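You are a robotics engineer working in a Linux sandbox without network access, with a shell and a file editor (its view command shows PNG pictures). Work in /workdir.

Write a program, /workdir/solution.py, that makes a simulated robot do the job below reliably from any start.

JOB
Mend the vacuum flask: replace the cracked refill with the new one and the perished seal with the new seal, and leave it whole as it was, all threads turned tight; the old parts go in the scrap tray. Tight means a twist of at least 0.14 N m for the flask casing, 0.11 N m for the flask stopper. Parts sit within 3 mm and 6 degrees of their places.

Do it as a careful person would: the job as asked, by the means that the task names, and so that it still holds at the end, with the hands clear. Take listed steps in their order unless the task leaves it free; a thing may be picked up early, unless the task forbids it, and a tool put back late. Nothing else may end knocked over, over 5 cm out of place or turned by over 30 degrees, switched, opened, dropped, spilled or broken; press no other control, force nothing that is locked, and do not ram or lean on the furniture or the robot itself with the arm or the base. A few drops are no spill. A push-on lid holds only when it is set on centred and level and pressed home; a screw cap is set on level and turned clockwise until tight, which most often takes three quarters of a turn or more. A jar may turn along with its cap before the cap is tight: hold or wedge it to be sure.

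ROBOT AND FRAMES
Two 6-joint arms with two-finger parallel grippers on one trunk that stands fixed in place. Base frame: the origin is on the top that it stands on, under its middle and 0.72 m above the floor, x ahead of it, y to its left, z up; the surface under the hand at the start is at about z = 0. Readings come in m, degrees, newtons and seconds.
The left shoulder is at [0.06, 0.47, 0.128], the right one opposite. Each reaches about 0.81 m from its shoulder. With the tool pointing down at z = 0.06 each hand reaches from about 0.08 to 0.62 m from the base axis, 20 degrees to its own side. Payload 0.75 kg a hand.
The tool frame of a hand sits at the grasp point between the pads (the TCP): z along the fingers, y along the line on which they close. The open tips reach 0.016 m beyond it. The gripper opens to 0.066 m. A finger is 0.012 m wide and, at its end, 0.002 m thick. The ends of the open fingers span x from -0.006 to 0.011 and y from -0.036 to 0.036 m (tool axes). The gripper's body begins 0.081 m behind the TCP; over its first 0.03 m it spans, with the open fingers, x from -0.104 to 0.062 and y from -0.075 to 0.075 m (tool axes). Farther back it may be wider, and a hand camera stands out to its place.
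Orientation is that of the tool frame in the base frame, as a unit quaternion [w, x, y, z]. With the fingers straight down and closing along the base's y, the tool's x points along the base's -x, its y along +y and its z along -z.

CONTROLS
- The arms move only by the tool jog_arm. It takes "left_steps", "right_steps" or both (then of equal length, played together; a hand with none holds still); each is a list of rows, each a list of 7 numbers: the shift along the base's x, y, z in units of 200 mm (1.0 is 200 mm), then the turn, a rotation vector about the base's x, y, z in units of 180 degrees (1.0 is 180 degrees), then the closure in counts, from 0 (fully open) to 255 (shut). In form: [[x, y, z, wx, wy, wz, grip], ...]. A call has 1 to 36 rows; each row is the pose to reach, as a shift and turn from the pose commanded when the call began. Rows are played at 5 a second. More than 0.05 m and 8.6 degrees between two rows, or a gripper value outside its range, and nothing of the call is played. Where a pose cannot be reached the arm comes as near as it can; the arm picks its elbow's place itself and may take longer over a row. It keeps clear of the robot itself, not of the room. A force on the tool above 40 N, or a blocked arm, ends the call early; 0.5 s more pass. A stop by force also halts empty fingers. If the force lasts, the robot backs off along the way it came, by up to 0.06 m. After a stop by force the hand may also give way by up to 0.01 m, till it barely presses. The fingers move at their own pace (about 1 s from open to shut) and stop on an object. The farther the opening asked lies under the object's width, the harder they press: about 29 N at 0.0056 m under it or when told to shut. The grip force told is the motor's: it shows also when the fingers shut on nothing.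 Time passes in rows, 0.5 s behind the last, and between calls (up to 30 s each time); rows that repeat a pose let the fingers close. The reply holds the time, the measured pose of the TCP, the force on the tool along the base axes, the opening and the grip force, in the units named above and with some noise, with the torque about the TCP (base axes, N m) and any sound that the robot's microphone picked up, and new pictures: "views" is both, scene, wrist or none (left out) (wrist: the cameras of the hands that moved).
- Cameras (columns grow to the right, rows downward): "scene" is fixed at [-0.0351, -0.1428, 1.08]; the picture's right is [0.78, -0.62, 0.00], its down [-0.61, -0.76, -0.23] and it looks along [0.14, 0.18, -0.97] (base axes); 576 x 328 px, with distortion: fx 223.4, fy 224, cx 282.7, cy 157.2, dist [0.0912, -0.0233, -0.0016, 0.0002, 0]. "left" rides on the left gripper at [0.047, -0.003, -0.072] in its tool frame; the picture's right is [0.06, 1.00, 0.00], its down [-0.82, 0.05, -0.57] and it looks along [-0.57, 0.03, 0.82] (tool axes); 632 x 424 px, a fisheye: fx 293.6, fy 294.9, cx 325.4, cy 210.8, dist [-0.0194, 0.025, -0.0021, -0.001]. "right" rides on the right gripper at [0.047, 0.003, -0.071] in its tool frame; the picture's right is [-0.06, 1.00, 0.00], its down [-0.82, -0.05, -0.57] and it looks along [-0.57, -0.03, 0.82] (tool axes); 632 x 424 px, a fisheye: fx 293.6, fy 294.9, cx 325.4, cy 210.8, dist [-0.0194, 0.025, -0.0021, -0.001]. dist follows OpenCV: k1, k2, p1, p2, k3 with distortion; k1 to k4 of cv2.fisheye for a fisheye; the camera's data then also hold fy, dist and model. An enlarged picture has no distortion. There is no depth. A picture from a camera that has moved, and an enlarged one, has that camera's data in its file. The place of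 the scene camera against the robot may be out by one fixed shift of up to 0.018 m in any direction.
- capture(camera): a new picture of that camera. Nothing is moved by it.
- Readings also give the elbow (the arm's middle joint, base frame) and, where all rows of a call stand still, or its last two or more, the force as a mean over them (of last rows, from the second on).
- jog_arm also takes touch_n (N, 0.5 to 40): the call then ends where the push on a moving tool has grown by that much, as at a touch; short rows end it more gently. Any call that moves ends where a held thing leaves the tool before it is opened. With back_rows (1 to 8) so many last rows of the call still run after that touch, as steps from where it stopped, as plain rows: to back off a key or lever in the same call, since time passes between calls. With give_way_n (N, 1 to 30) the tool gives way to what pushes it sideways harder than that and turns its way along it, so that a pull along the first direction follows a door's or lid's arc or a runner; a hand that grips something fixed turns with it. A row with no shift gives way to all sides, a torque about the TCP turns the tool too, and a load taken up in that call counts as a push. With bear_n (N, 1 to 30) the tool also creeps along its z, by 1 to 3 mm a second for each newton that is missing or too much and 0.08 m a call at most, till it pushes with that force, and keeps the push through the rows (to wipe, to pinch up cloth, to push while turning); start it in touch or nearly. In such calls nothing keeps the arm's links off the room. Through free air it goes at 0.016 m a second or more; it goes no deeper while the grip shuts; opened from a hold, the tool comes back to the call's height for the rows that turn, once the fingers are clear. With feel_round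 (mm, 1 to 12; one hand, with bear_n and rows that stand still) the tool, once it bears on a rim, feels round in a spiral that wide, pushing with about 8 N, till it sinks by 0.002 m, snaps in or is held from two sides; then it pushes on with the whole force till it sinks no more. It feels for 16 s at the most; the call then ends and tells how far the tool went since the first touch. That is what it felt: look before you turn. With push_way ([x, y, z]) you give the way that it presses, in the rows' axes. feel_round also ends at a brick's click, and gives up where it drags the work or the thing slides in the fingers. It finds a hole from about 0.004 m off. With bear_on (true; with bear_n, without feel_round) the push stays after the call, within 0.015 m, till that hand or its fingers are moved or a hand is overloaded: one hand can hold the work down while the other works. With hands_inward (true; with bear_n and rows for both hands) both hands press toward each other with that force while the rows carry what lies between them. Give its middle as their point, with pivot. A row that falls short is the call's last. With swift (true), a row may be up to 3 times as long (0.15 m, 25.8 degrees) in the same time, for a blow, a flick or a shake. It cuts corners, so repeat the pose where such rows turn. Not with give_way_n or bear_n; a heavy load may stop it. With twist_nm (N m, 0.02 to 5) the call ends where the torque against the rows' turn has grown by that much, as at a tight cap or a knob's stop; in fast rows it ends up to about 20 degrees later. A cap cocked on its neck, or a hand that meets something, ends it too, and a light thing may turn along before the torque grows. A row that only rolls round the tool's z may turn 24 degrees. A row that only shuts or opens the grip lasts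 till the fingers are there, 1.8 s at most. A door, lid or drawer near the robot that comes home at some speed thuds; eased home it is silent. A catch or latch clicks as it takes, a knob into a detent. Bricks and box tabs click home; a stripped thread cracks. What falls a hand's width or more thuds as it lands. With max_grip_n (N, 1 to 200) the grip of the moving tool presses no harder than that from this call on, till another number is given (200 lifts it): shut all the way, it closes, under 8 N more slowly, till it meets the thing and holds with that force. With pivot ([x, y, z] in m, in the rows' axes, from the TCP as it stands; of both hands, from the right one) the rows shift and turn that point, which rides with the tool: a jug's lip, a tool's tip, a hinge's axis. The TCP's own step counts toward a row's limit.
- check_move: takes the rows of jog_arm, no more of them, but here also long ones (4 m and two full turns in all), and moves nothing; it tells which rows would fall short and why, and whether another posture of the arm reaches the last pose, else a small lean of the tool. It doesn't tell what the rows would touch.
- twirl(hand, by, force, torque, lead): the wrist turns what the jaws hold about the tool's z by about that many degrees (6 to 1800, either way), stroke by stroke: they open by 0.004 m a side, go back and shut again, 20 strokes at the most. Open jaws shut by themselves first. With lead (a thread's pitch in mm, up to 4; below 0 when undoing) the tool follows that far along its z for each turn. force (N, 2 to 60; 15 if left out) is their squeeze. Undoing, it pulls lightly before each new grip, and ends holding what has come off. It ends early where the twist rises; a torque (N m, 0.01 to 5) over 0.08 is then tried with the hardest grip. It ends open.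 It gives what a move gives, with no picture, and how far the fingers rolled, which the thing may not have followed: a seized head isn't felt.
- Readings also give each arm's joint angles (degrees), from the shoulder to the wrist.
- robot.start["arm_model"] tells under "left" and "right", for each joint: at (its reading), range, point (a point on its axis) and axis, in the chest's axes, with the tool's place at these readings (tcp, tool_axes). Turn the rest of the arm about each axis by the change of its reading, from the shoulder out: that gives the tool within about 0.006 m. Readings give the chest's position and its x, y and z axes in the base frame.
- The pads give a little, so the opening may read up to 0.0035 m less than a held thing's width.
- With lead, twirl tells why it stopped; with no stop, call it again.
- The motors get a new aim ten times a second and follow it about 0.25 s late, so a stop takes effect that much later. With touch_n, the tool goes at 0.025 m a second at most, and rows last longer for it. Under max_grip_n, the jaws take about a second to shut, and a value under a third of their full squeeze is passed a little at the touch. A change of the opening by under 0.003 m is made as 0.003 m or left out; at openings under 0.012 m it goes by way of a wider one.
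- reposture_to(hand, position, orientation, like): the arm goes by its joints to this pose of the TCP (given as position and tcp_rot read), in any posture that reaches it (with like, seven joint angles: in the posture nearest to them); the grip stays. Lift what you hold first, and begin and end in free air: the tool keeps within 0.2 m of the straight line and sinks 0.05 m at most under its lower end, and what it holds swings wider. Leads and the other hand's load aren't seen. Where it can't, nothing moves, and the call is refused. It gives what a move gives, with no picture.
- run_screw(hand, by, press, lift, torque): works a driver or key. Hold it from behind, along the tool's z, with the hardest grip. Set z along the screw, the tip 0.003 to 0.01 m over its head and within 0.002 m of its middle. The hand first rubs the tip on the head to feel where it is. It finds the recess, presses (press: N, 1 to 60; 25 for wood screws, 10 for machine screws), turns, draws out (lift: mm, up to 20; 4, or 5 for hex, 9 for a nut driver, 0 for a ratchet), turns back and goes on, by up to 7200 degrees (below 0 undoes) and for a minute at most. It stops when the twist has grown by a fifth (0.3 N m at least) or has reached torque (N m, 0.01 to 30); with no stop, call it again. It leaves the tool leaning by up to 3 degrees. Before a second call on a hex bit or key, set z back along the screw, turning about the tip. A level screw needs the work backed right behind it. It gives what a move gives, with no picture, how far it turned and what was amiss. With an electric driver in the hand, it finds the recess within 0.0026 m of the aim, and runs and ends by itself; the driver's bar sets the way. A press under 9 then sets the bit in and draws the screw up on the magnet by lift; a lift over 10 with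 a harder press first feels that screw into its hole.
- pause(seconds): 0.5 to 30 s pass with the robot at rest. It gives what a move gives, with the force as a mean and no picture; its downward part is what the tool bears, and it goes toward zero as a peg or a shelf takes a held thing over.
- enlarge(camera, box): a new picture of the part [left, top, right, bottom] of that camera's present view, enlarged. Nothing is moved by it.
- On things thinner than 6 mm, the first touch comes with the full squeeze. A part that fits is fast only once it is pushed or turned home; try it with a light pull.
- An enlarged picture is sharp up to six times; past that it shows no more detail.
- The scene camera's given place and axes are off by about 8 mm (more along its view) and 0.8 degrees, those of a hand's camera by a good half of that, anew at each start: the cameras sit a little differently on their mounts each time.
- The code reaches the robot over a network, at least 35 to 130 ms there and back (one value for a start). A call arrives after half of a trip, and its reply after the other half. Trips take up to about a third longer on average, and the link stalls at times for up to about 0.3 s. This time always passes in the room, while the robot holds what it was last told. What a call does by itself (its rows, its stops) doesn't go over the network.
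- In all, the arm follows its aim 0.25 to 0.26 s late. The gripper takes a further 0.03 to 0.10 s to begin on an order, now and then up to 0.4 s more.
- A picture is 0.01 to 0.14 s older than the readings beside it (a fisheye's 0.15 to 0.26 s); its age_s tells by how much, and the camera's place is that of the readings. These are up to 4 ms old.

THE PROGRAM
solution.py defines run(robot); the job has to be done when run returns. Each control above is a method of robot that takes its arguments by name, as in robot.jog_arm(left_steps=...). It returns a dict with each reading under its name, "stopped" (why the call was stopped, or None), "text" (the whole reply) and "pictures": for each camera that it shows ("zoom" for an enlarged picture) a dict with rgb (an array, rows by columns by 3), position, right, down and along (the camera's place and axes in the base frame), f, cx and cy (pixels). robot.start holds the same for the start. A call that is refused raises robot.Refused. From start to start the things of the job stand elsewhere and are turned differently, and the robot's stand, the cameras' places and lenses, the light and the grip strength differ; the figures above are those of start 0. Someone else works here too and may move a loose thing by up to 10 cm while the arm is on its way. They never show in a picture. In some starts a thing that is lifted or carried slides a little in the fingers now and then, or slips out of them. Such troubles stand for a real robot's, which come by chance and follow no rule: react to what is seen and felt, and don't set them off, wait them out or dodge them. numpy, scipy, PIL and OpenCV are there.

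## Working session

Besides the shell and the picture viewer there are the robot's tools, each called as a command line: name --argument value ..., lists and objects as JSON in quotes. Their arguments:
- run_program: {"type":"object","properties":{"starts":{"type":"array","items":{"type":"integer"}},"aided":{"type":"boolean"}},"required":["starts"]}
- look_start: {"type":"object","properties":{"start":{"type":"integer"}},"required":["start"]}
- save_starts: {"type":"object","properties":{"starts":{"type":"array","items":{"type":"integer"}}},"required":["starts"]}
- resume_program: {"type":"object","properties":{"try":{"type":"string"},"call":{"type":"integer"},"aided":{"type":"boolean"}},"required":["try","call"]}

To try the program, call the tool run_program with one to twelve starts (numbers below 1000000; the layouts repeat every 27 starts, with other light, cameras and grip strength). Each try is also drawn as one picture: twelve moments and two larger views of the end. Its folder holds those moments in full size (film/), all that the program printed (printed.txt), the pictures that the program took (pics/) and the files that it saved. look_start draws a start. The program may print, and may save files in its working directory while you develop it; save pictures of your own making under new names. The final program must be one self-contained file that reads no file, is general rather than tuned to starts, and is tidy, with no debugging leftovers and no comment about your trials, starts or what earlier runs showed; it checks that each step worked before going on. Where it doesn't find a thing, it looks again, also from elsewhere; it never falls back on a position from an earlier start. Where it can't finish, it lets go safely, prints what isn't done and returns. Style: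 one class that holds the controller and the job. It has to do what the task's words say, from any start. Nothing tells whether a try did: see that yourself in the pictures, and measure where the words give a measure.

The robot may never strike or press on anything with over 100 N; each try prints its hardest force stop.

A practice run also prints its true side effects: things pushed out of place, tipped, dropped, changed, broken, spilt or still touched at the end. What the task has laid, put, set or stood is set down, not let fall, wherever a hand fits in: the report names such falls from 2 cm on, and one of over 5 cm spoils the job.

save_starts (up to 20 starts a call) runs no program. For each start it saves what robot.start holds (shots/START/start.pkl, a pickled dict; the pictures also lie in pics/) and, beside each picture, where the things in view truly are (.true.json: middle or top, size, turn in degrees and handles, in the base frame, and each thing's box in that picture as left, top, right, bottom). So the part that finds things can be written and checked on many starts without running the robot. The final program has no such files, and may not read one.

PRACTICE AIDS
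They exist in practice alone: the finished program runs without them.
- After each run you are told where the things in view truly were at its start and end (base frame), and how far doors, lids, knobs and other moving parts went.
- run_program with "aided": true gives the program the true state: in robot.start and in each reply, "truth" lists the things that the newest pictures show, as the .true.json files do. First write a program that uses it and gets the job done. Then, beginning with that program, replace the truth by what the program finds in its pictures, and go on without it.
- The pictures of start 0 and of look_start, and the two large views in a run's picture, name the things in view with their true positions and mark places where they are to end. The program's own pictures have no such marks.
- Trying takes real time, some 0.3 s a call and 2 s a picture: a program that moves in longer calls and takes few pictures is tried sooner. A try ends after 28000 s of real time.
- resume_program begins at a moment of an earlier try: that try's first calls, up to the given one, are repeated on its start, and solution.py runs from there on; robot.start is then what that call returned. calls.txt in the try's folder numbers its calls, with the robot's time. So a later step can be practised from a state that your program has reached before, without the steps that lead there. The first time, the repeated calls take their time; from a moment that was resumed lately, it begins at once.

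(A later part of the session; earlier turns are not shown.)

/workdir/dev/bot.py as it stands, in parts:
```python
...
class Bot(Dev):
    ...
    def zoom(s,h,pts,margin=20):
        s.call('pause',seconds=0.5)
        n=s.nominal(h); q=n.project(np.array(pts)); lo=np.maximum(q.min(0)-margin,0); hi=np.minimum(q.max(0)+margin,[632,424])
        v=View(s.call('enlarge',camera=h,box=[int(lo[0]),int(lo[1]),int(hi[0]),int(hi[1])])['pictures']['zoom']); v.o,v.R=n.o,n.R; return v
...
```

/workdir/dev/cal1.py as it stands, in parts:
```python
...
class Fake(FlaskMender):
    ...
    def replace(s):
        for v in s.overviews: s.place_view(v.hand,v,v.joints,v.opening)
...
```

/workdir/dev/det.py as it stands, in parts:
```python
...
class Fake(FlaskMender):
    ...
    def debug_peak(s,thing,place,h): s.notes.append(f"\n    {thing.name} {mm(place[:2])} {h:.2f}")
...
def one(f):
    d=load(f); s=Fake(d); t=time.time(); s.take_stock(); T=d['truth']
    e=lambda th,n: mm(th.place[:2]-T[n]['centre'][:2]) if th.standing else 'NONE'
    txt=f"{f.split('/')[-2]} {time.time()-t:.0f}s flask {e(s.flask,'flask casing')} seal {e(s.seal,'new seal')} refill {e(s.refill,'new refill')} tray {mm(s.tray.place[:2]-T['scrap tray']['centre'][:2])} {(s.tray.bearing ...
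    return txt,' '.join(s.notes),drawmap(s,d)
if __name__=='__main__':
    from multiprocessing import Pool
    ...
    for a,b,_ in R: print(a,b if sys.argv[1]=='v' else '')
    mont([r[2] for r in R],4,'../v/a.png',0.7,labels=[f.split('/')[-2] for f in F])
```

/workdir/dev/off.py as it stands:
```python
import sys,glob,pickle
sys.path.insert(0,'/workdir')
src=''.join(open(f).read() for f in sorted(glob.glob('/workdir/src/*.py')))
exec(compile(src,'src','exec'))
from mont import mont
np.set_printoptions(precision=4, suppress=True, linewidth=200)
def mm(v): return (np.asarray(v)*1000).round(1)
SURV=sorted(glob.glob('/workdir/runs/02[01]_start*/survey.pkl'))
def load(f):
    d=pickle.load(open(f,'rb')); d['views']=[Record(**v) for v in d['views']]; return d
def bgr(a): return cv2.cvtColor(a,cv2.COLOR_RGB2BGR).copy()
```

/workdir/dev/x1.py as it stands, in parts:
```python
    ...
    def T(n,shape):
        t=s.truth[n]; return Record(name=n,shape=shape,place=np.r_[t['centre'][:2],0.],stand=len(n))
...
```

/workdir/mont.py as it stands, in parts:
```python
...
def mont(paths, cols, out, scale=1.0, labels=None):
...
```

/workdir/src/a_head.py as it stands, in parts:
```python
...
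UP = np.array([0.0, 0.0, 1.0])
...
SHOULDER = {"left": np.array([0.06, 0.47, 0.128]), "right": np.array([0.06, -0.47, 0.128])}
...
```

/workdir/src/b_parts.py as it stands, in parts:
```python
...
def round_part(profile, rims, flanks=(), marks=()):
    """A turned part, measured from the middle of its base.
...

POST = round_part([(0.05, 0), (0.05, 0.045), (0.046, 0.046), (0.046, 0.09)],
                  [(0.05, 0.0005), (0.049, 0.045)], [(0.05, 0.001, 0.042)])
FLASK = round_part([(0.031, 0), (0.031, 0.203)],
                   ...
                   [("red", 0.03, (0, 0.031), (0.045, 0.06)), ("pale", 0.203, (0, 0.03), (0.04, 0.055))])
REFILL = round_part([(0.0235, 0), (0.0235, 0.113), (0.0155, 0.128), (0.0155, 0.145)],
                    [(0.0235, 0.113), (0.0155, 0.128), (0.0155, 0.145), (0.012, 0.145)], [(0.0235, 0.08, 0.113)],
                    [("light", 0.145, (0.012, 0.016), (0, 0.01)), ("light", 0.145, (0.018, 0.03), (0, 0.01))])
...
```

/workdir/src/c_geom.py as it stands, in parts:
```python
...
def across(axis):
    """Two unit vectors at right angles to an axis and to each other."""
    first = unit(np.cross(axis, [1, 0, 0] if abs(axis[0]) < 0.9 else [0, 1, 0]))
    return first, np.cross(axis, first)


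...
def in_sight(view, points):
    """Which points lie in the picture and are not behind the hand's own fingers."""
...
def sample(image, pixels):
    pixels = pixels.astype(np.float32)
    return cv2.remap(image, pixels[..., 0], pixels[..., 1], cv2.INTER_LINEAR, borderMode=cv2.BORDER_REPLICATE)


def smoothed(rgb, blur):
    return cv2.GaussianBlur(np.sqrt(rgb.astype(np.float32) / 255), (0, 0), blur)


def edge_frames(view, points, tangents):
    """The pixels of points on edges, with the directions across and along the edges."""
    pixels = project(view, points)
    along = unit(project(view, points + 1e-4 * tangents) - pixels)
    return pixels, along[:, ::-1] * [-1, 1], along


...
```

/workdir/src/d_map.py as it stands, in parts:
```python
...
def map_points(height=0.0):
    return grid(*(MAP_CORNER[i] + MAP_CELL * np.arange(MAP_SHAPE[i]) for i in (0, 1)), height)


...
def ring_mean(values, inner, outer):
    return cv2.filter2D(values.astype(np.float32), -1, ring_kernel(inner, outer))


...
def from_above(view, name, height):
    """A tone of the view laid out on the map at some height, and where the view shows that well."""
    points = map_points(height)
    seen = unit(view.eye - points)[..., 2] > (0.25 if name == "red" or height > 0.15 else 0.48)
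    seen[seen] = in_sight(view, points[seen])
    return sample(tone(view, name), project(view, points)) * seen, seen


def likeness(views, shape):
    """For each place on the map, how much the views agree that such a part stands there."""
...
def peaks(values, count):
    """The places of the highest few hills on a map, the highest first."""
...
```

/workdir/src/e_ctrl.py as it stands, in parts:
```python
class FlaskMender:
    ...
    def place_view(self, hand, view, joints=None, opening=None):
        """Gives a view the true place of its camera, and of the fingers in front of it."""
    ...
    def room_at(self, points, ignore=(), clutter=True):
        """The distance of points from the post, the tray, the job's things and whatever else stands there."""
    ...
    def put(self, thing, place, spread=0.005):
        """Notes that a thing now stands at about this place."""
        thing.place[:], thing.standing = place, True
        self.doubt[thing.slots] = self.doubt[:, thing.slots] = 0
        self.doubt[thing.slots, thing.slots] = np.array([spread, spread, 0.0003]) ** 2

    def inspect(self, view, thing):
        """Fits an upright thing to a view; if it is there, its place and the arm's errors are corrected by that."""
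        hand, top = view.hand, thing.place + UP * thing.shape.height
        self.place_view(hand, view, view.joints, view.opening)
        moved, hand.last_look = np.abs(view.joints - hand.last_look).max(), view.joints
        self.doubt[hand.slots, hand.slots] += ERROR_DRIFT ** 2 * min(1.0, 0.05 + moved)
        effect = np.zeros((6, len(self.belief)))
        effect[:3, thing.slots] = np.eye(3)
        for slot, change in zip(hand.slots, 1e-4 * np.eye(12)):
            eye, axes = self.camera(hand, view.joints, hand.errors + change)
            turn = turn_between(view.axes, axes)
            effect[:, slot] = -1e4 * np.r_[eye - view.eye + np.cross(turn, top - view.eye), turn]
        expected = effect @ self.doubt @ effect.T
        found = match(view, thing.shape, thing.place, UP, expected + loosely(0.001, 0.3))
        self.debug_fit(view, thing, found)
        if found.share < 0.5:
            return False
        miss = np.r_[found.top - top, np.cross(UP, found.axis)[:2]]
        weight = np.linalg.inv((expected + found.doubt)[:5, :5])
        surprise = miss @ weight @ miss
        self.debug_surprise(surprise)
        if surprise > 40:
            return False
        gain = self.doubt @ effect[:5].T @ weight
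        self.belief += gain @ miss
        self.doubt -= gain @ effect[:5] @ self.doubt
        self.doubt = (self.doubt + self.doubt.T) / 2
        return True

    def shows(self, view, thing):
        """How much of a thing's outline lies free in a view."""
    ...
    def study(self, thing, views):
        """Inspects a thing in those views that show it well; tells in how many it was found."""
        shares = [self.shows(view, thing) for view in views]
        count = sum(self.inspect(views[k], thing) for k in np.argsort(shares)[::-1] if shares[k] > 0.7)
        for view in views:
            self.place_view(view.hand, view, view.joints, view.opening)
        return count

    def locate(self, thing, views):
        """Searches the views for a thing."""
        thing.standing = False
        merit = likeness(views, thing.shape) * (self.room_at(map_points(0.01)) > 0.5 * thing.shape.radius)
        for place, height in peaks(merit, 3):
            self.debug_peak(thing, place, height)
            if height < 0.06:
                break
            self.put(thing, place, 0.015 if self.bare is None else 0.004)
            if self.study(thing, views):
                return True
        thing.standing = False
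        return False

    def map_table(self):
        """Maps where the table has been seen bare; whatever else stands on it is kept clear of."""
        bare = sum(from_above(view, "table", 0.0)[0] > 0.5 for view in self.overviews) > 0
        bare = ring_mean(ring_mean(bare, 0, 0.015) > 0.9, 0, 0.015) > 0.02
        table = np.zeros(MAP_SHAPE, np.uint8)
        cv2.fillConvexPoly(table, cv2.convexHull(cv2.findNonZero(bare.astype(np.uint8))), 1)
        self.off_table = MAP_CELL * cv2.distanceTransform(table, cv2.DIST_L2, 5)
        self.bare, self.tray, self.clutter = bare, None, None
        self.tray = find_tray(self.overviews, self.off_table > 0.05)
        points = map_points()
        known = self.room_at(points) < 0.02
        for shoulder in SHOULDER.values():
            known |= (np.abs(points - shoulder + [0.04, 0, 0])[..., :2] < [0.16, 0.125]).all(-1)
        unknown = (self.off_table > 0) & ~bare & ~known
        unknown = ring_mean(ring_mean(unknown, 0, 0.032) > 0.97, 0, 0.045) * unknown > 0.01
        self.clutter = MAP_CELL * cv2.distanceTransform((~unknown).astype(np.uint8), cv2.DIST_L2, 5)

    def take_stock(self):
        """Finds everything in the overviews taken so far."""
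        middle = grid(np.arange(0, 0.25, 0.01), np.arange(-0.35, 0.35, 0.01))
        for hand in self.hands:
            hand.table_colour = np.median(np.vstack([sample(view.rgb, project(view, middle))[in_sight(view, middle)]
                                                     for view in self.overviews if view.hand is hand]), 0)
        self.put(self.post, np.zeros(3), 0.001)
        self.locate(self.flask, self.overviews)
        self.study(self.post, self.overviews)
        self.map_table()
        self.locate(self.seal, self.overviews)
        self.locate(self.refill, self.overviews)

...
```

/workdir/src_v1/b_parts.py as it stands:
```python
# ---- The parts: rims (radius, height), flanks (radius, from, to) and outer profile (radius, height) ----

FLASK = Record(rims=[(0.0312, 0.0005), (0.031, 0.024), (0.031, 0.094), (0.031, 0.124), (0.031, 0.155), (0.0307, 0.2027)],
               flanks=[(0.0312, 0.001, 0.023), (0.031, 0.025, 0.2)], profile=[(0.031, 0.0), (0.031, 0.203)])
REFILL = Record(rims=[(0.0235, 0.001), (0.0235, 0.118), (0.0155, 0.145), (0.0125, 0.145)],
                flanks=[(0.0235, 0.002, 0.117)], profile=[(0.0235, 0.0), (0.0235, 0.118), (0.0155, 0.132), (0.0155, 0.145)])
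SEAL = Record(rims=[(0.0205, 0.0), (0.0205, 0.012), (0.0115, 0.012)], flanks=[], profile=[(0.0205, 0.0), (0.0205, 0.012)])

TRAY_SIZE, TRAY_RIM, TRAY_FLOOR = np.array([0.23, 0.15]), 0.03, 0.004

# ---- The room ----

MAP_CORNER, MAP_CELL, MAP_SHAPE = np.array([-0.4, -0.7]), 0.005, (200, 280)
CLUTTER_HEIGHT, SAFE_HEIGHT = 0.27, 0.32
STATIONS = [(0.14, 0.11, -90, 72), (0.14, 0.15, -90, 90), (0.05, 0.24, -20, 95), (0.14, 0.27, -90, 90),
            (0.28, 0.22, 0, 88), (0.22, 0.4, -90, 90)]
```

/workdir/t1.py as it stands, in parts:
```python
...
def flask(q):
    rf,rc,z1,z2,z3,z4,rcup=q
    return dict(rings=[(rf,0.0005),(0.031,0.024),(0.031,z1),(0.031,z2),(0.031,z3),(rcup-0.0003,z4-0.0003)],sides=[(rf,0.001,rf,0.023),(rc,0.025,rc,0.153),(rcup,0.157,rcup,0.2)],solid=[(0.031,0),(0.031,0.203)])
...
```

```bash
cd /workdir/dev && cat > rz.py <<'E'
from det import *
def truecal(f):
    d=load(f); s=Fake(d); s.put(s.flask,np.r_[d['truth']['flask casing']['centre'][:2],0],0.0005); s.study(s.flask,s.overviews); return d,s
def energy(items,rs,zs,half=70,step=0.8):
    E=np.zeros((len(zs),len(rs))); N=E.copy()
    for v,base,axis in items:
        im=smoothed(v.rgb,0.6); u,w=across(axis); e=v.eye-base; a=np.arctan2(e@w,e@u)+np.radians(np.linspace(-half,half,29))
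        sp=np.outer(np.cos(a),u)+np.outer(np.sin(a),w)
        P=(base+rs[None,:,None,None]*sp+zs[:,None,None,None]*axis); T=np.broadcast_to(np.cross(axis,sp),P.shape)
        px,n,_=edge_frames(v,P.reshape(-1,3),T.reshape(-1,3)); sh=(len(zs),-1,2)
        c=np.linalg.norm(sample(im,(px+step*n).reshape(sh))-sample(im,(px-step*n).reshape(sh)),axis=-1).reshape(P.shape[:3])
        ok=in_sight(v,P); E+=(np.minimum(c,0.12)*ok).sum(-1); N+=ok.sum(-1)
    return E/(N+1)
def panel(E,rs,zs,k=6):
    im=cv2.applyColorMap((255*(E-E.min())/(E.max()-E.min())).astype(np.uint8),cv2.COLORMAP_JET); im=cv2.resize(im,None,fx=k,fy=k,interpolation=cv2.INTER_NEAREST)[::-1].copy()
    from scipy.ndimage import maximum_filter
    for i,j in np.argwhere((E==maximum_filter(E,7))&(E>E.min()+0.35*(E.max()-E.min()))): print('   r %.1f z %.1f  %.3f'%(rs[j]*1e3,zs[i]*1e3,E[i,j]))
    return im
if __name__=='__main__':
    S=[truecal(f) for f in SURV]; ims=[]
    for name,rs,zs,half in(('post',np.arange(0.035,0.06,0.0005),np.arange(-0.01,0.075,0.001),80),('new refill',np.arange(0.008,0.03,0.0005),np.arange(0.095,0.155,0.0007),90)):
        items=[]
        for d,s in S:
            th=s.post if name=='post' else s.refill
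            s.put(th,np.zeros(3) if name=='post' else np.r_[d['truth'][name]['centre'][:2],0])
            items+=[(v,th.place.copy(),UP) for v in s.overviews if s.shows(v,th)>0.7 and np.linalg.norm(v.eye-th.place)<0.55]
        print(name,len(items)); ims.append(panel(energy(items,rs,zs,half),rs,zs))
    mont(ims,3,'../v/a.png')
E
python3 rz.py
```

```text
post 81
   r 51.0 z 2.0  0.049
   r 42.5 z 45.0  0.091
   r 39.5 z 54.0  0.075
   r 35.0 z 68.0  0.063
new refill 55
   r 10.0 z 101.3  0.058
   r 14.5 z 104.1  0.056
   r 8.0 z 111.8  0.055
   r 23.0 z 116.0  0.060
   r 14.5 z 131.4  0.065
   r 11.5 z 145.4  0.101
```

View /workdir/v/a.png

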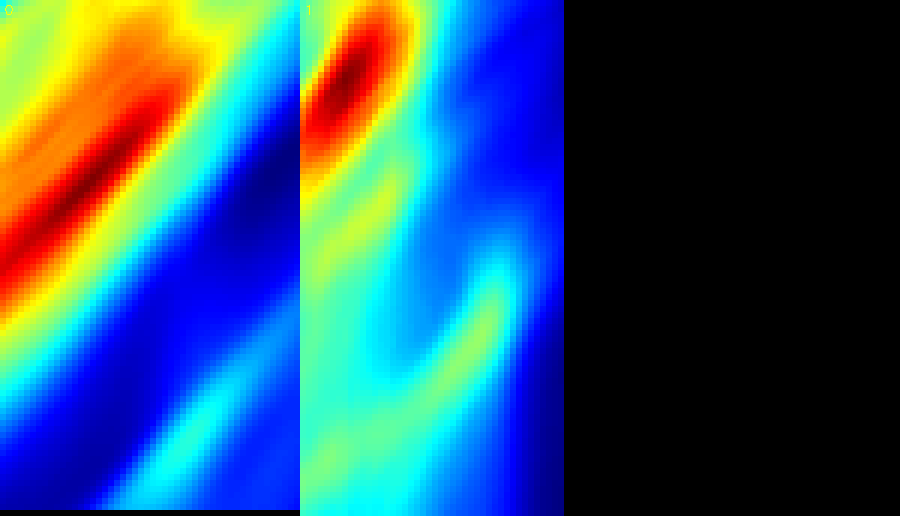

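```bash
cd /workdir && python3 - <<'E'
p=open('src/b_parts.py').read()
p=p.replace('''POST = round_part([(0.05, 0), (0.05, 0.045), (0.046, 0.046), (0.046, 0.09)],
                  [(0.05, 0.0005), (0.049, 0.045)], [(0.05, 0.001, 0.042)])''','''POST = round_part([(0.0505, 0), (0.0505, 0.044), (0.042, 0.045), (0.042, 0.09)],
                  [(0.0505, 0.001), (0.0425, 0.045)], [(0.0505, 0.001, 0.04)])''')
p=p.replace('''[(0.0235, 0), (0.0235, 0.113), (0.0155, 0.128), (0.0155, 0.145)],
                    [(0.0235, 0.113), (0.0155, 0.128), (0.0155, 0.145), (0.012, 0.145)], [(0.0235, 0.08, 0.113)],''','''[(0.0235, 0), (0.0235, 0.116), (0.0145, 0.131), (0.0145, 0.145)],
                    [(0.0233, 0.116), (0.0145, 0.131), (0.0147, 0.145), (0.0115, 0.145)], [],''')
open('src/b_parts.py','w').write(p)
c=open('src/e_ctrl.py').read()
a=c.index('    def locate'); b=c.index('    def map_table')
c=c[:a]+'''    def locate(self, thing, views):
        """Searches the views for a thing: of the likeliest places it takes the one that most views confirm."""
        thing.standing = False
        points = map_points(0.01)
        allowed = (self.room_at(points) > 0.5 * thing.shape.radius) & (ring_mean(self.bare, 0.035, 0.06) > 0.4)
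        allowed &= np.min([np.linalg.norm(points - shoulder, axis=-1) for shoulder in SHOULDER.values()], 0) < 0.6
        before, best = (self.belief.copy(), self.doubt.copy()), (0, None, None)
        for place, merit in peaks(likeness(views, thing.shape) * allowed, 3):
            self.debug_peak(thing, place, merit)
            if merit > 0.06:
                self.put(thing, place, 0.004 if self.flask.standing else 0.02)
                best = max(best, (merit * self.study(thing, views), self.belief.copy(), self.doubt.copy()), key=lambda tried: tried[0])
                self.belief[:], self.doubt[:] = before
        thing.standing = best[0] > 0
        if thing.standing:
            self.belief[:], self.doubt[:] = best[1:]
        for view in views:
            self.place_view(view.hand, view, view.joints, view.opening)
        return thing.standing

    def map_bare_table(self):
        bare = sum(from_above(view, "table", 0.0)[0] > 0.5 for view in self.overviews) > 0
        self.bare = ring_mean(ring_mean(bare, 0, 0.015) > 0.9, 0, 0.015) > 0.02

'''+c[b:]
c=c.replace('''        bare = sum(from_above(view, "table", 0.0)[0] > 0.5 for view in self.overviews) > 0
        bare = ring_mean(ring_mean(bare, 0, 0.015) > 0.9, 0, 0.015) > 0.02
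        table =''','''        self.map_bare_table()
        bare = self.bare
        table =''')
c=c.replace('''        self.locate(self.flask, self.overviews)
''','''        self.map_bare_table()
        self.locate(self.flask, self.overviews)
''')
c=c.replace("if found.share < 0.5:","if found.share < 0.6:").replace("if surprise > 40","if surprise > 25")
c=c.replace("weight = np.linalg.inv((expected + found.doubt)[:5, :5])","weight = np.linalg.inv((expected + found.doubt * (1 + (4 * (1 - found.share)) ** 4))[:5, :5])")
open('src/e_ctrl.py','w').write(c)
E
cd dev && OMP_NUM_THREADS=1 python3 det.py v | cut -c1-190
```

```text
020_start23 16s flask [ 8.1 11.7] seal [ 6.2 11.3] refill [ 7.9 11.3] tray [ 7. 29.] -2.0 0.14 
    flask [182.5 170. ] 0.31 11:0.89/2 9:0.91/3 6:0.90/1 7:0.90/0 1:0.65/31 2:0.88/1 5:0.94/1 3:0.93/1 
    flask [ 212.5 -512.5] 0.27 0:0.44 1:0.55 
    flask [162.5 192.5] 0.15 11:0.85/1 9:0.91/8 6:0.91/8 7:0.91/2 1:0.73/13 2:0.89/22 5:0.94/20 3:0.93/7 8:0.60 1:0.72/19 0:0.58 6:0.62/25 2:0.66/3 7:0.63/25 3:0.53 
    new seal [215. 450.] 0.27 5:1.00/0 2:0.73/1 4:0.86/1 
    new seal [-105.  -252.5] 0.09 9:0.41 3:0.41 11:0.43 5:0.41 
    new seal [220. 480.] 0.08 5:1.00/24 2:0.71/10 4:0.86/5 
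    new refill [150. 370.] 0.30 9:0.52 5:0.64/1 6:0.84/0 7:0.85/0 2:0.87/1 11:0.56 
    new refill [ -75. -115.] 0.29 8:0.06 7:0.39 
    new refill [-127.5 -112.5] 0.26 7:0.36
020_start4 19s flask [-1.3 -0.9] seal [-4.8  2.7] refill [-3.6  4.3] tray [6.  1.5] 1.0 0.27 
    flask [182.5 -37.5] 0.47 11:0.94/1 9:0.91/1 6:0.92/1 7:0.87/0 0:0.90/1 1:0.89/0 5:0.94/1 3:0.94/1 
    flask [177.5 -67.5] 0.24 11:0.94/3 9:0.91/5 6:0.92/3 7:0.88/0 0:0.90/2 1:0.89/0 5:0.94/0 3:0.94/0 8:0.91/1 
    flask [185.   -7.5] 0.14 11:0.94/19 9:0.91/17 6:0.92/6 7:0.88/1 0:0.90/12 1:0.89/3 5:0.94/7 3:0.95/3 11:0.96/0 9:0.93/0 3:0.92/1 6:0.92/0 0:0.90/0 1:0.98/0 2:0.92/1 7:0.86/0 
    new seal [  17.5 -277.5] 0.21 8:1.00/0 9:0.94/1 0:0.31 5:0.43 1:0.39 3:0.45 
    new seal [312.5 487.5] 0.08 11:0.51 9:0.46 6:0.45 7:0.40 4:0.31 
    new seal [260. 440.] 0.08 11:0.48 9:0.41 6:0.35 7:0.42 5:0.41 4:0.42 
    new refill [  45. -200.] 0.32 8:0.74/1 9:0.77/0 5:0.91/1 7:0.64/1 0:0.79/1 3:0.83/0 1:0.78/1 
    new refill [225. 180.] 0.18 11:0.42 9:0.47 6:0.37 7:0.38 2:0.39 1:0.34 5:0.30 4:0.39 
    new refill [32.5 70. ] 0.16 11:0.32 9:0.48 6:0.24 7:0.35 0:0.49 3:0.41 5:0.52 1:0.47
021_start113 17s flask [-8.1  1.1] seal [-10.7   3.5] refill [-7.6 -3.3] tray [3.  1.5] 0.0 0.26 
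    flask [  67.5 -247.5] 0.35 8:0.90/10 1:0.98/12 0:0.98/2 5:0.98/3 3:0.99/1 9:0.90/109 
    flask [  70.  -217.5] 0.25 8:0.88/3 1:0.98/3 0:0.98/1 5:0.99/4 3:1.00/1 9:0.89/2 
    flask [130.  622.5] 0.11 6:0.51 7:0.29 9:0.63/5 0:0.92/11 6:0.39 7:0.55 1:0.91/1 3:1.00/0 2:0.70/7 
    new seal [ 37.5 -92.5] 0.26 8:0.84/5 9:0.54 0:0.95/2 7:0.85/6 1:0.93/1 5:0.94/0 3:0.93/0 
    new seal [ 25. -65.] 0.10 8:0.79/7 9:0.51 6:0.90/5 7:0.83/0 
    new seal [240.  532.5] 0.08 11:0.48 9:0.44 6:0.41 7:0.38 4:0.43 2:0.56 
    new refill [ 177.5 -150. ] 0.24 11:0.39 9:0.67/3 8:0.86/11 7:0.58 0:0.71/1 5:0.85/0 1:0.75/0 3:0.78/0 
    new refill [180. 540.] 0.19 11:0.49 9:0.56 6:0.51 7:0.55 2:0.32 
    new refill [47.5 70. ] 0.17 11:0.44 9:0.44 3:0.50 7:0.31 0:0.42 5:0.72/3
021_start144 19s flask [-5.3  0.1] seal [-1.  -1.6] refill [-0.2  0.9] tray [ 7.5 -1.5] 1.0 0.31 
    flask [132.5 -75. ] 0.29 11:0.94/2 9:0.86/1 6:0.92/1 7:0.89/0 0:0.87/4 1:0.87/0 5:0.98/1 3:0.92/1 
    flask [ 130. -105.] 0.16 11:0.94/5 9:0.86/9 6:0.91/5 7:0.89/1 0:0.87/10 1:0.87/4 5:0.98/1 3:0.92/1 
    flask [145.  -47.5] 0.12 11:0.95/16 9:0.86/14 6:0.92/3 7:0.89/1 0:0.87/3 1:0.87/1 5:0.98/3 3:0.92/1 8:0.62/2 0:0.84/4 2:0.61/3 6:0.96/4 7:0.91/1 1:0.87/3 9:0.83/0 
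    new seal [ 235.  -302.5] 0.53 11:0.85/0 10:0.93/1 9:1.00/1 8:0.86/0 5:0.88/0 0:0.94/0 1:0.91/1 3:0.93/0 
    new seal [270.  257.5] 0.11 11:0.48 9:0.45 6:0.35 7:0.37 3:0.33 2:0.36 5:0.40 4:0.38 
    new seal [ 232.5 -272.5] 0.08 11:0.88/25 10:0.96/24 9:1.00/1 8:0.85/7 5:0.88/1 0:0.93/1 1:0.90/1 3:0.92/0 
    new refill [  25. -115.] 0.41 8:0.75/0 5:0.89/0 6:0.86/1 7:0.86/0 1:0.81/1 3:0.84/0 
    new refill [75.   2.5] 0.19 3:0.31 1:0.33 0:0.34 5:0.51 7:0.35 6:0.35 9:0.33 
    new refill [55. 70.] 0.19 9:0.43 0:0.46 5:0.54 7:0.26 3:0.54 6:0.24 11:0.36 1:0.55
021_start174 20s flask [-0.6 -2. ] seal [-2.1  0.5] refill [-4.3  1.9] tray [ 5. -3.] 4.0 0.24 
    flask [190.   17.5] 0.41 11:0.95/2 9:0.89/2 6:0.87/1 7:0.90/0 1:0.89/1 3:0.91/1 5:0.97/1 0:0.90/0 
    flask [192.5 -12.5] 0.21 11:0.95/2 9:0.89/3 6:0.88/2 7:0.90/0 1:0.89/2 3:0.91/1 5:0.97/1 0:0.91/0 
    flask [177.5  45. ] 0.18 11:0.97/14 9:0.89/16 6:0.87/8 7:0.90/2 0:0.91/18 1:0.89/4 5:0.96/6 3:0.91/2 2:0.98/1 8:0.90/0 9:0.95/0 3:0.91/0 6:0.93/0 0:0.85/0 1:0.90/0 7:0.97/0 2:0.62/6 
    new seal [87.5 45. ] 0.50 11:0.96/1 9:0.96/0 6:0.95/0 7:0.96/0 0:0.88/1 1:0.88/0 5:0.81/0 3:0.85/0 
    new seal [85. 75.] 0.12 11:0.95/10 9:0.97/7 6:0.93/3 7:0.96/0 0:0.88/13 1:0.90/0 5:0.80/1 3:0.82/0 2:0.69/3 
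    new seal [85. 15.] 0.10 11:0.93/17 9:0.93/3 6:0.95/4 7:0.96/1 0:0.90/12 1:0.88/0 5:0.84/2 3:0.85/1 
    new refill [  35.  -172.5] 0.32 8:0.62/1 1:0.82/0 5:0.88/0 7:0.66/0 0:0.75/1 3:0.91/1 
    new refill [35.  67.5] 0.19 11:0.37 9:0.49 3:0.51 7:0.31 0:0.57 5:0.55 1:0.55 6:0.27 
    new refill [ 322.5 -527.5] 0.15 10:0.32 1:0.55 0:0.61/9 5:0.54 3:0.63/2
021_start202 18s flask [ 5.3 -1.4] seal [5.1 1. ] refill [3.7 2.5] tray [5. 6.] 3.0 0.24 
    flask [  25.  -102.5] 0.27 6:0.44 1:0.91/10 7:0.88/1 3:0.86/1 8:0.95/1 5:0.90/1 
    flask [   0.  -132.5] 0.17 8:0.95/6 1:0.91/6 7:0.88/1 3:0.85/4 5:0.90/1 0:0.92/1 
    flask [ 30.  -72.5] 0.09 6:0.47 1:0.91/66 5:0.85/21 3:0.58 8:0.31 7:0.43 0:0.35 3:0.76/0 1:0.86/0 0:0.78/0 6:0.64/8 2:0.96/0 7:0.65/7 
    new seal [  30.  -287.5] 0.29 8:1.00/7 9:0.92/7 0:0.74/0 5:0.60/15 1:0.87/4 3:0.92/2 
    new seal [  27.5 -317.5] 0.13 11:0.97/1 9:0.93/5 8:1.00/1 5:0.62/7 1:0.88/17 0:0.71/0 3:0.91/0 
    new seal [  60.  -297.5] 0.09 8:1.00/25 9:0.93/10 0:0.73/7 5:0.59 1:0.88/0 3:0.91/0 11:0.97/9 
    new refill [ -80.  -267.5] 0.30 9:0.81/0 3:0.66/1 1:0.58 
    new refill [ -47.5 -282.5] 0.23 9:0.48 
    new refill [-180.   -5.] 0.20 0:0.38
021_start230 18s flask [4.3 5.6] seal [ 9.2 14.9] refill [ 8.5 16.3] tray [ 1.  -8.5] 0.0 0.20 
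    flask [115. -95.] 0.36 11:0.81/2 9:0.77/1 6:0.76/1 7:0.76/0 0:0.94/1 1:0.95/1 5:0.88/8 3:0.90/2 
    flask [112.5 -65. ] 0.28 11:0.83/1 9:0.77/0 6:0.76/1 7:0.76/0 0:0.94/1 1:0.95/1 5:0.88/9 3:0.90/2 
    flask [135. 570.] 0.16 11:0.49 2:0.25 6:0.49 7:0.33 2:0.56 0:0.62/21 1:0.56 8:0.44 7:0.45 9:0.92/2 6:0.68/1 
    new seal [170. 115.] 0.20 11:0.77/7 10:0.83/3 6:0.71/1 7:0.83/0 1:0.92/1 2:0.83/1 5:0.79/6 3:0.79/3 0:0.86/1 
    new seal [152.5  90. ] 0.13 11:0.84/1 1:0.89/20 0:0.85/1 5:0.82/4 3:0.81/0 6:0.69/1 
    new seal [185.   87.5] 0.06 11:0.84/15 10:0.90/3 9:0.59 7:0.80/0 1:0.91/16 6:0.70/0 5:0.85/9 3:0.81/2 0:0.83/0 2:0.85/3 
    new refill [ -55. -370.] 0.30 11:0.38 1:0.40 3:0.41 5:0.59 0:0.37 
    new refill [ 92.5 277.5] 0.29 11:0.75/2 9:0.71/3 6:0.72/0 7:0.74/0 2:0.77/1 3:0.56 
    new refill [-142.5 -325. ] 0.27 9:0.43
021_start259 19s flask [-0.4 -3. ] seal [-1.9 -0.9] refill [-4.3 -2.2] tray [7.5 0.5] 3.0 0.27 
    flask [150.   52.5] 0.28 11:0.85/14 9:0.83/1 6:0.89/2 7:0.87/0 0:0.86/1 1:0.85/2 5:0.97/1 3:0.94/0 
    flask [155.   22.5] 0.21 11:0.86/10 9:0.83/5 6:0.89/1 7:0.87/0 0:0.85/3 1:0.85/3 5:0.97/3 3:0.94/1 
    flask [180.   52.5] 0.12 11:0.88/15 9:0.83/29 6:0.89/38 7:0.88/41 0:0.78/6 3:0.94/25 5:0.96/26 1:0.75/1 2:0.97/8 8:0.65/1 1:0.90/1 0:0.84/0 6:0.90/2 2:0.57 
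    new seal [  10.  -102.5] 0.49 8:0.79/1 7:0.91/1 6:0.93/0 1:0.97/0 0:0.98/0 
    new seal [  -2.5 -130. ] 0.10 8:0.81/20 1:0.96/7 6:0.94/4 7:0.92/0 0:0.97/0 
    new seal [ -20. -105.] 0.08 8:0.81/17 7:0.86/6 6:0.94/1 
    new refill [ 145.  -287.5] 0.33 8:0.73/0 9:0.73/0 0:0.74/1 5:0.92/0 1:0.83/0 3:0.91/0 
    new refill [535. 155.] 0.18 11:0.37 4:0.32 2:0.80/20 
    new refill [25.  67.5] 0.15 3:0.44 1:0.44 9:0.24 8:0.32 2:0.43
021_start27 18s flask [-3.7  0.9] seal [-2.6 -3.1] refill [-2.7  1.5] tray [-0.5 -2.5] 7.0 0.19 
    flask [ 85.  -77.5] 0.24 9:0.90/5 1:0.89/4 5:0.95/2 6:0.90/7 0:0.88/1 3:0.92/2 7:0.91/1 
    flask [  85.  -107.5] 0.19 9:0.90/27 1:0.89/40 5:0.96/16 6:0.47 3:0.92/22 7:0.52 0:0.88/15 11:0.85/18 
    flask [357.5 552.5] 0.15 6:0.19 7:0.41 4:0.34 8:0.66/1 0:0.92/1 2:0.89/1 
    new seal [  -7.5 -242.5] 0.25 8:1.00/8 9:0.94/1 5:0.75/3 7:0.82/1 2:0.81/1 3:0.93/1 1:0.85/0 
    new seal [335.  317.5] 0.08 11:0.44 9:0.36 6:0.38 7:0.38 3:0.41 2:0.33 5:0.43 4:0.41 
    new seal [ -37.5 -237.5] 0.07 8:1.00/22 9:0.94/8 3:0.93/8 7:0.83/1 2:0.80/0 
    new refill [ 127.5 -180. ] 0.30 11:0.84/1 9:0.74/0 8:0.76/0 7:0.83/1 1:0.58 0:0.54 5:0.67/0 
    new refill [ 182.5 -605. ] 0.20 8:0.30 1:0.52 0:0.52 
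    new refill [375. 540.] 0.18 11:0.38 9:0.38 6:0.53 7:0.52 4:0.39
021_start289 19s flask [1.6 0.5] seal [ 4.6 -0.8] refill [4.  1.9] tray [11.5  8. ] 0.0 0.20 
    flask [127.5  17.5] 0.23 11:0.96/9 9:0.88/2 6:0.93/2 7:0.85/0 0:0.89/2 1:0.89/2 5:0.95/5 3:0.93/1 
    flask [140. -80.] 0.18 11:0.96/19 9:0.88/26 5:0.94/11 7:0.75/20 0:0.89/24 3:0.93/4 1:0.89/8 8:0.00 
    flask [ 440. -460.] 0.14 11:0.47 5:0.53 3:0.55 1:0.42 8:0.58 1:0.96/1 6:0.70/9 7:0.72/1 0:0.85/2 2:0.52 9:0.57 
    new seal [  62.5 -112.5] 0.21 8:0.82/6 9:0.90/3 7:0.93/0 3:0.80/1 11:0.97/1 2:0.88/2 0:0.73/3 1:0.69/1 
    new seal [305.  287.5] 0.07 11:0.39 10:0.35 9:0.37 7:0.46 2:0.51 5:0.37 4:0.31 3:0.47 
    new seal [  82.5 -155. ] 0.07 8:0.88/20 9:0.80/3 7:0.98/3 11:0.96/12 
    new refill [215. -60.] 0.35 11:0.80/0 10:0.70/0 9:0.75/1 8:0.84/1 6:0.89/1 5:0.82/1 4:0.77/3 3:0.73/1 0:0.73/4 1:0.74/2 7:0.72/0 
    new refill [20. 80.] 0.19 11:0.59 9:0.47 6:0.19 7:0.25 0:0.45 2:0.38 1:0.44 
    new refill [292.5 610. ] 0.17 11:0.50 9:0.54 6:0.54 7:0.53 4:0.40 2:0.48
021_start319 18s flask [-27.7  13.1] seal [-16.9   7.6] refill [  85.2 -623. ] tray [-14.  -4.] 6.0 0.19 
    flask [150.  292.5] 0.18 11:0.93/2 9:0.88/1 6:0.88/5 7:0.82/0 3:1.00/7 2:0.86/42 5:0.90/37 
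    flask [167.5 267.5] 0.13 11:0.92/2 9:0.88/3 6:0.88/6 7:0.82/0 2:0.86/5 3:1.00/39 5:0.90/19 
    flask [147.5 460. ] 0.11 9:0.54 5:0.40 6:0.58 7:0.56 2:0.25 8:0.41 0:0.61/30 6:0.39 7:0.44 3:0.63/29 5:0.46 1:0.47 
    new seal [227.5  -7.5] 0.24 11:0.94/0 10:0.86/0 9:0.92/0 7:0.94/0 3:0.94/6 6:0.90/0 5:0.95/15 4:0.90/7 0:0.94/21 1:0.96/2 
    new seal [192.5   0. ] 0.09 11:0.94/10 10:0.86/7 9:0.92/1 7:0.94/3 3:0.94/6 6:0.89/1 5:0.96/22 4:0.90/10 0:0.94/27 1:0.97/17 
    new seal [182.5 -57.5] 0.07 11:0.90/34 10:0.27 9:0.51 8:0.86/22 7:0.93/11 6:0.90/3 5:0.95/6 4:0.91/4 3:0.95/18 1:0.95/17 0:0.95/3 
    new refill [120. 570.] 0.30 9:0.59 2:0.30 6:0.58 7:0.53 11:0.51 
    new refill [ 240. -485.] 0.30 10:0.20 1:0.54 0:0.67/47 5:0.62/8 3:0.54 
    new refill [240. 550.] 0.30 9:0.59 4:0.27 6:0.50 7:0.57
021_start348 19s flask [-0.4 -2. ] seal [-0.7 -4. ] refill [ 0.  -2.1] tray [-1.5 -1.5] -4.0 0.19 
    flask [132.5  12.5] 0.23 11:0.89/2 9:0.84/2 6:0.88/2 7:0.86/0 0:0.89/1 1:0.85/1 5:0.91/1 3:0.86/2 
    flask [135.  -17.5] 0.21 11:0.90/7 9:0.83/15 6:0.88/10 7:0.86/3 0:0.89/9 1:0.86/7 5:0.91/4 3:0.86/3 
    flask [140.   42.5] 0.20 11:0.90/9 9:0.83/6 6:0.88/6 7:0.86/0 0:0.89/8 1:0.86/3 5:0.91/2 3:0.86/2 3:0.40 1:0.39 6:0.60 7:0.62/26 0:0.36 8:0.57 2:0.54 9:0.47 
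    new seal [ 37.5 195. ] 0.45 9:0.77/0 3:0.90/0 1:1.00/0 2:1.00/0 7:0.71/0 6:0.57 
    new seal [ -72.5 -212.5] 0.10 8:0.43 9:0.36 7:0.35 3:0.29 1:0.36 5:0.44 
    new seal [ 67.5 190. ] 0.09 1:1.00/11 3:0.89/0 2:1.00/2 
    new refill [200.   42.5] 0.48 11:0.76/0 10:0.80/0 9:0.71/0 7:0.81/1 3:0.83/1 6:0.82/0 5:0.78/0 4:0.73/2 0:0.90/1 1:0.86/0 2:0.73/1 
    new refill [240. 555.] 0.30 11:0.55 9:0.58 6:0.58 7:0.59 4:0.22 
    new refill [ 242.5 -500. ] 0.28 10:0.28 1:0.56 0:0.53 5:0.64/11 3:0.55
021_start55 18s flask [ 8.1 -1.5] seal [ 6.7 -8.6] refill [ 5.5 -4.5] tray [3.  5.5] 4.0 0.16 
    flask [ 250.  -382.5] 0.38 11:0.71/1 10:0.91/16 0:0.98/1 1:0.98/0 3:0.98/0 
    flask [ 237.5 -355. ] 0.30 11:0.70/13 10:0.91/22 0:0.98/2 1:0.98/1 3:0.98/1 
    flask [260.  492.5] 0.23 9:0.38 4:0.34 6:0.29 7:0.34 8:0.66/2 0:0.87/0 6:0.61/14 7:0.73/4 2:0.86/0 1:0.93/0 
    new seal [   2.5 -325. ] 0.29 8:1.00/2 9:0.89/13 0:0.98/2 5:0.45 1:0.95/0 3:1.00/0 11:0.96/0 
    new seal [   7.5 -355. ] 0.11 11:0.93/1 8:0.99/14 0:0.95/12 5:0.46 1:0.97/0 3:1.00/1 
    new seal [335.  437.5] 0.09 11:0.37 9:0.58 6:0.57 7:0.60/7 5:0.08 4:0.38 
    new refill [  75.  -242.5] 0.27 8:0.85/3 9:0.78/3 0:0.75/1 5:0.85/0 1:0.77/0 3:0.87/0 
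    new refill [45.  52.5] 0.18 9:0.26 0:0.50 3:0.52 11:0.38 5:0.50 7:0.36 6:0.34 
    new refill [532.5 222.5] 0.18 11:0.44 8:0.47 2:0.51 4:0.46
021_start83 18s flask [ 15.8 -14.8] seal [ 13.1 -21.7] refill [ 15.6 -21.6] tray [18.5  8.5] 4.0 0.18 
    flask [ 70. 105.] 0.30 11:0.97/7 9:0.89/2 6:0.89/2 7:0.88/1 3:0.82/3 1:0.90/1 2:0.86/1 5:0.86/4 
    flask [ 57.5 132.5] 0.22 11:0.96/9 9:0.89/8 7:0.88/5 1:0.90/7 2:0.86/2 6:0.90/2 3:0.82/1 
    flask [ 87.5 130. ] 0.11 11:0.96/5 9:0.90/5 6:0.89/4 7:0.88/1 1:0.90/1 3:0.82/1 5:0.86/4 2:0.85/2 8:0.58 6:0.64/11 2:0.34 
    new seal [127.5 232.5] 0.23 11:0.89/9 2:0.85/1 1:1.00/0 5:0.77/1 3:0.91/1 
    new seal [140. 205.] 0.17 11:0.88/5 2:0.81/15 1:1.00/1 5:0.78/7 3:0.90/4 7:0.78/4 6:0.76/1 9:0.73/1 
    new seal [100. 245.] 0.05 
    new refill [-125.  -15.] 0.30 0:0.43 
    new refill [-152.5  -27.5] 0.21 0:0.36 
    new refill [12.5 82.5] 0.19 11:0.77/4 9:0.82/1 0:0.75/1 1:0.69/0 2:0.67/1
```

```bash
cd /workdir && ls runs/021_start319/pics | head -8; python3 - <<'E'
import sys,glob; sys.path.insert(0,'dev')
from off import *
import json
for f in sorted(glob.glob('runs/02[01]*/pics/*zoom.png')):
    j=json.load(open(f[:-4]+'.json'))
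    if '319' in f and int(f.split('/')[-1][:3])<4: print(f,{k:j[k] for k in j if k in('f','cx','cy','camera')})
fs=sorted(glob.glob('runs/021_start319/pics/*zoom.png'))[:2]
mont(fs,2,'v/a.png',0.8)
for f in SURV: print(f[14:27],[mm(h[1]) for h in pickle.load(open(f,'rb'))['hands'].values()])
E
```

```text
000_left.json
000_left.png
000_right.json
000_right.png
000_scene.json
000_scene.png
001_zoom.json
001_zoom.png
runs/021_start319/pics/001_zoom.png {'f': 504.0, 'cx': 316.8, 'cy': 361.1}
runs/021_start319/pics/003_zoom.png {'f': 504.0, 'cx': 316.8, 'cy': 361.1}
020_start23/s [array([ -2.7, -12.2, 105.4]), array([  1.5, -11.4,  91.5])]
020_start4/su [array([ -4.1, -17.8,  99.6]), array([  2.1, -17.6,  89.8])]
021_start113/ [array([  1. , -16.6, 101.5]), array([  2.7, -17.4, 104.1])]
021_start144/ [array([  0.2, -12.2,  95.2]), array([-4.3, -9.2, 91.9])]
021_start174/ [array([ -3.7, -18.4,  97.9]), array([  1.8, -14.3, 100.9])]
021_start202/ [array([ -1.2, -14.1,  93. ]), array([ -3.2, -13.8,  95.1])]
021_start230/ [array([ -0.6, -12. ,  98.9]), array([  0.1, -14.9,  96.1])]
021_start259/ [array([ -2. , -15.5,  95. ]), array([-8.4, -6. , 95.9])]
021_start27/s [array([  4.5, -10.1,  95.4]), array([ -4.4, -14.8, 105.3])]
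021_start289/ [array([ 3.9, -4.9, 97.4]), array([ -0.4, -12.6,  98. ])]
021_start319/ [array([  0.1, -13.5,  97.4]), array([  1.6,  -9. , 104.4])]
021_start348/ [array([  1.8, -14.7,  98.9]), array([ -1.7, -15.1, 107.8])]
021_start55/s [array([  1.5, -12.4,  86.9]), array([ -0.6, -16.9,  98.9])]
021_start83/s [array([ -2.7, -12.2,  98.5]), array([  0.8, -16.8,  99.6])]
```

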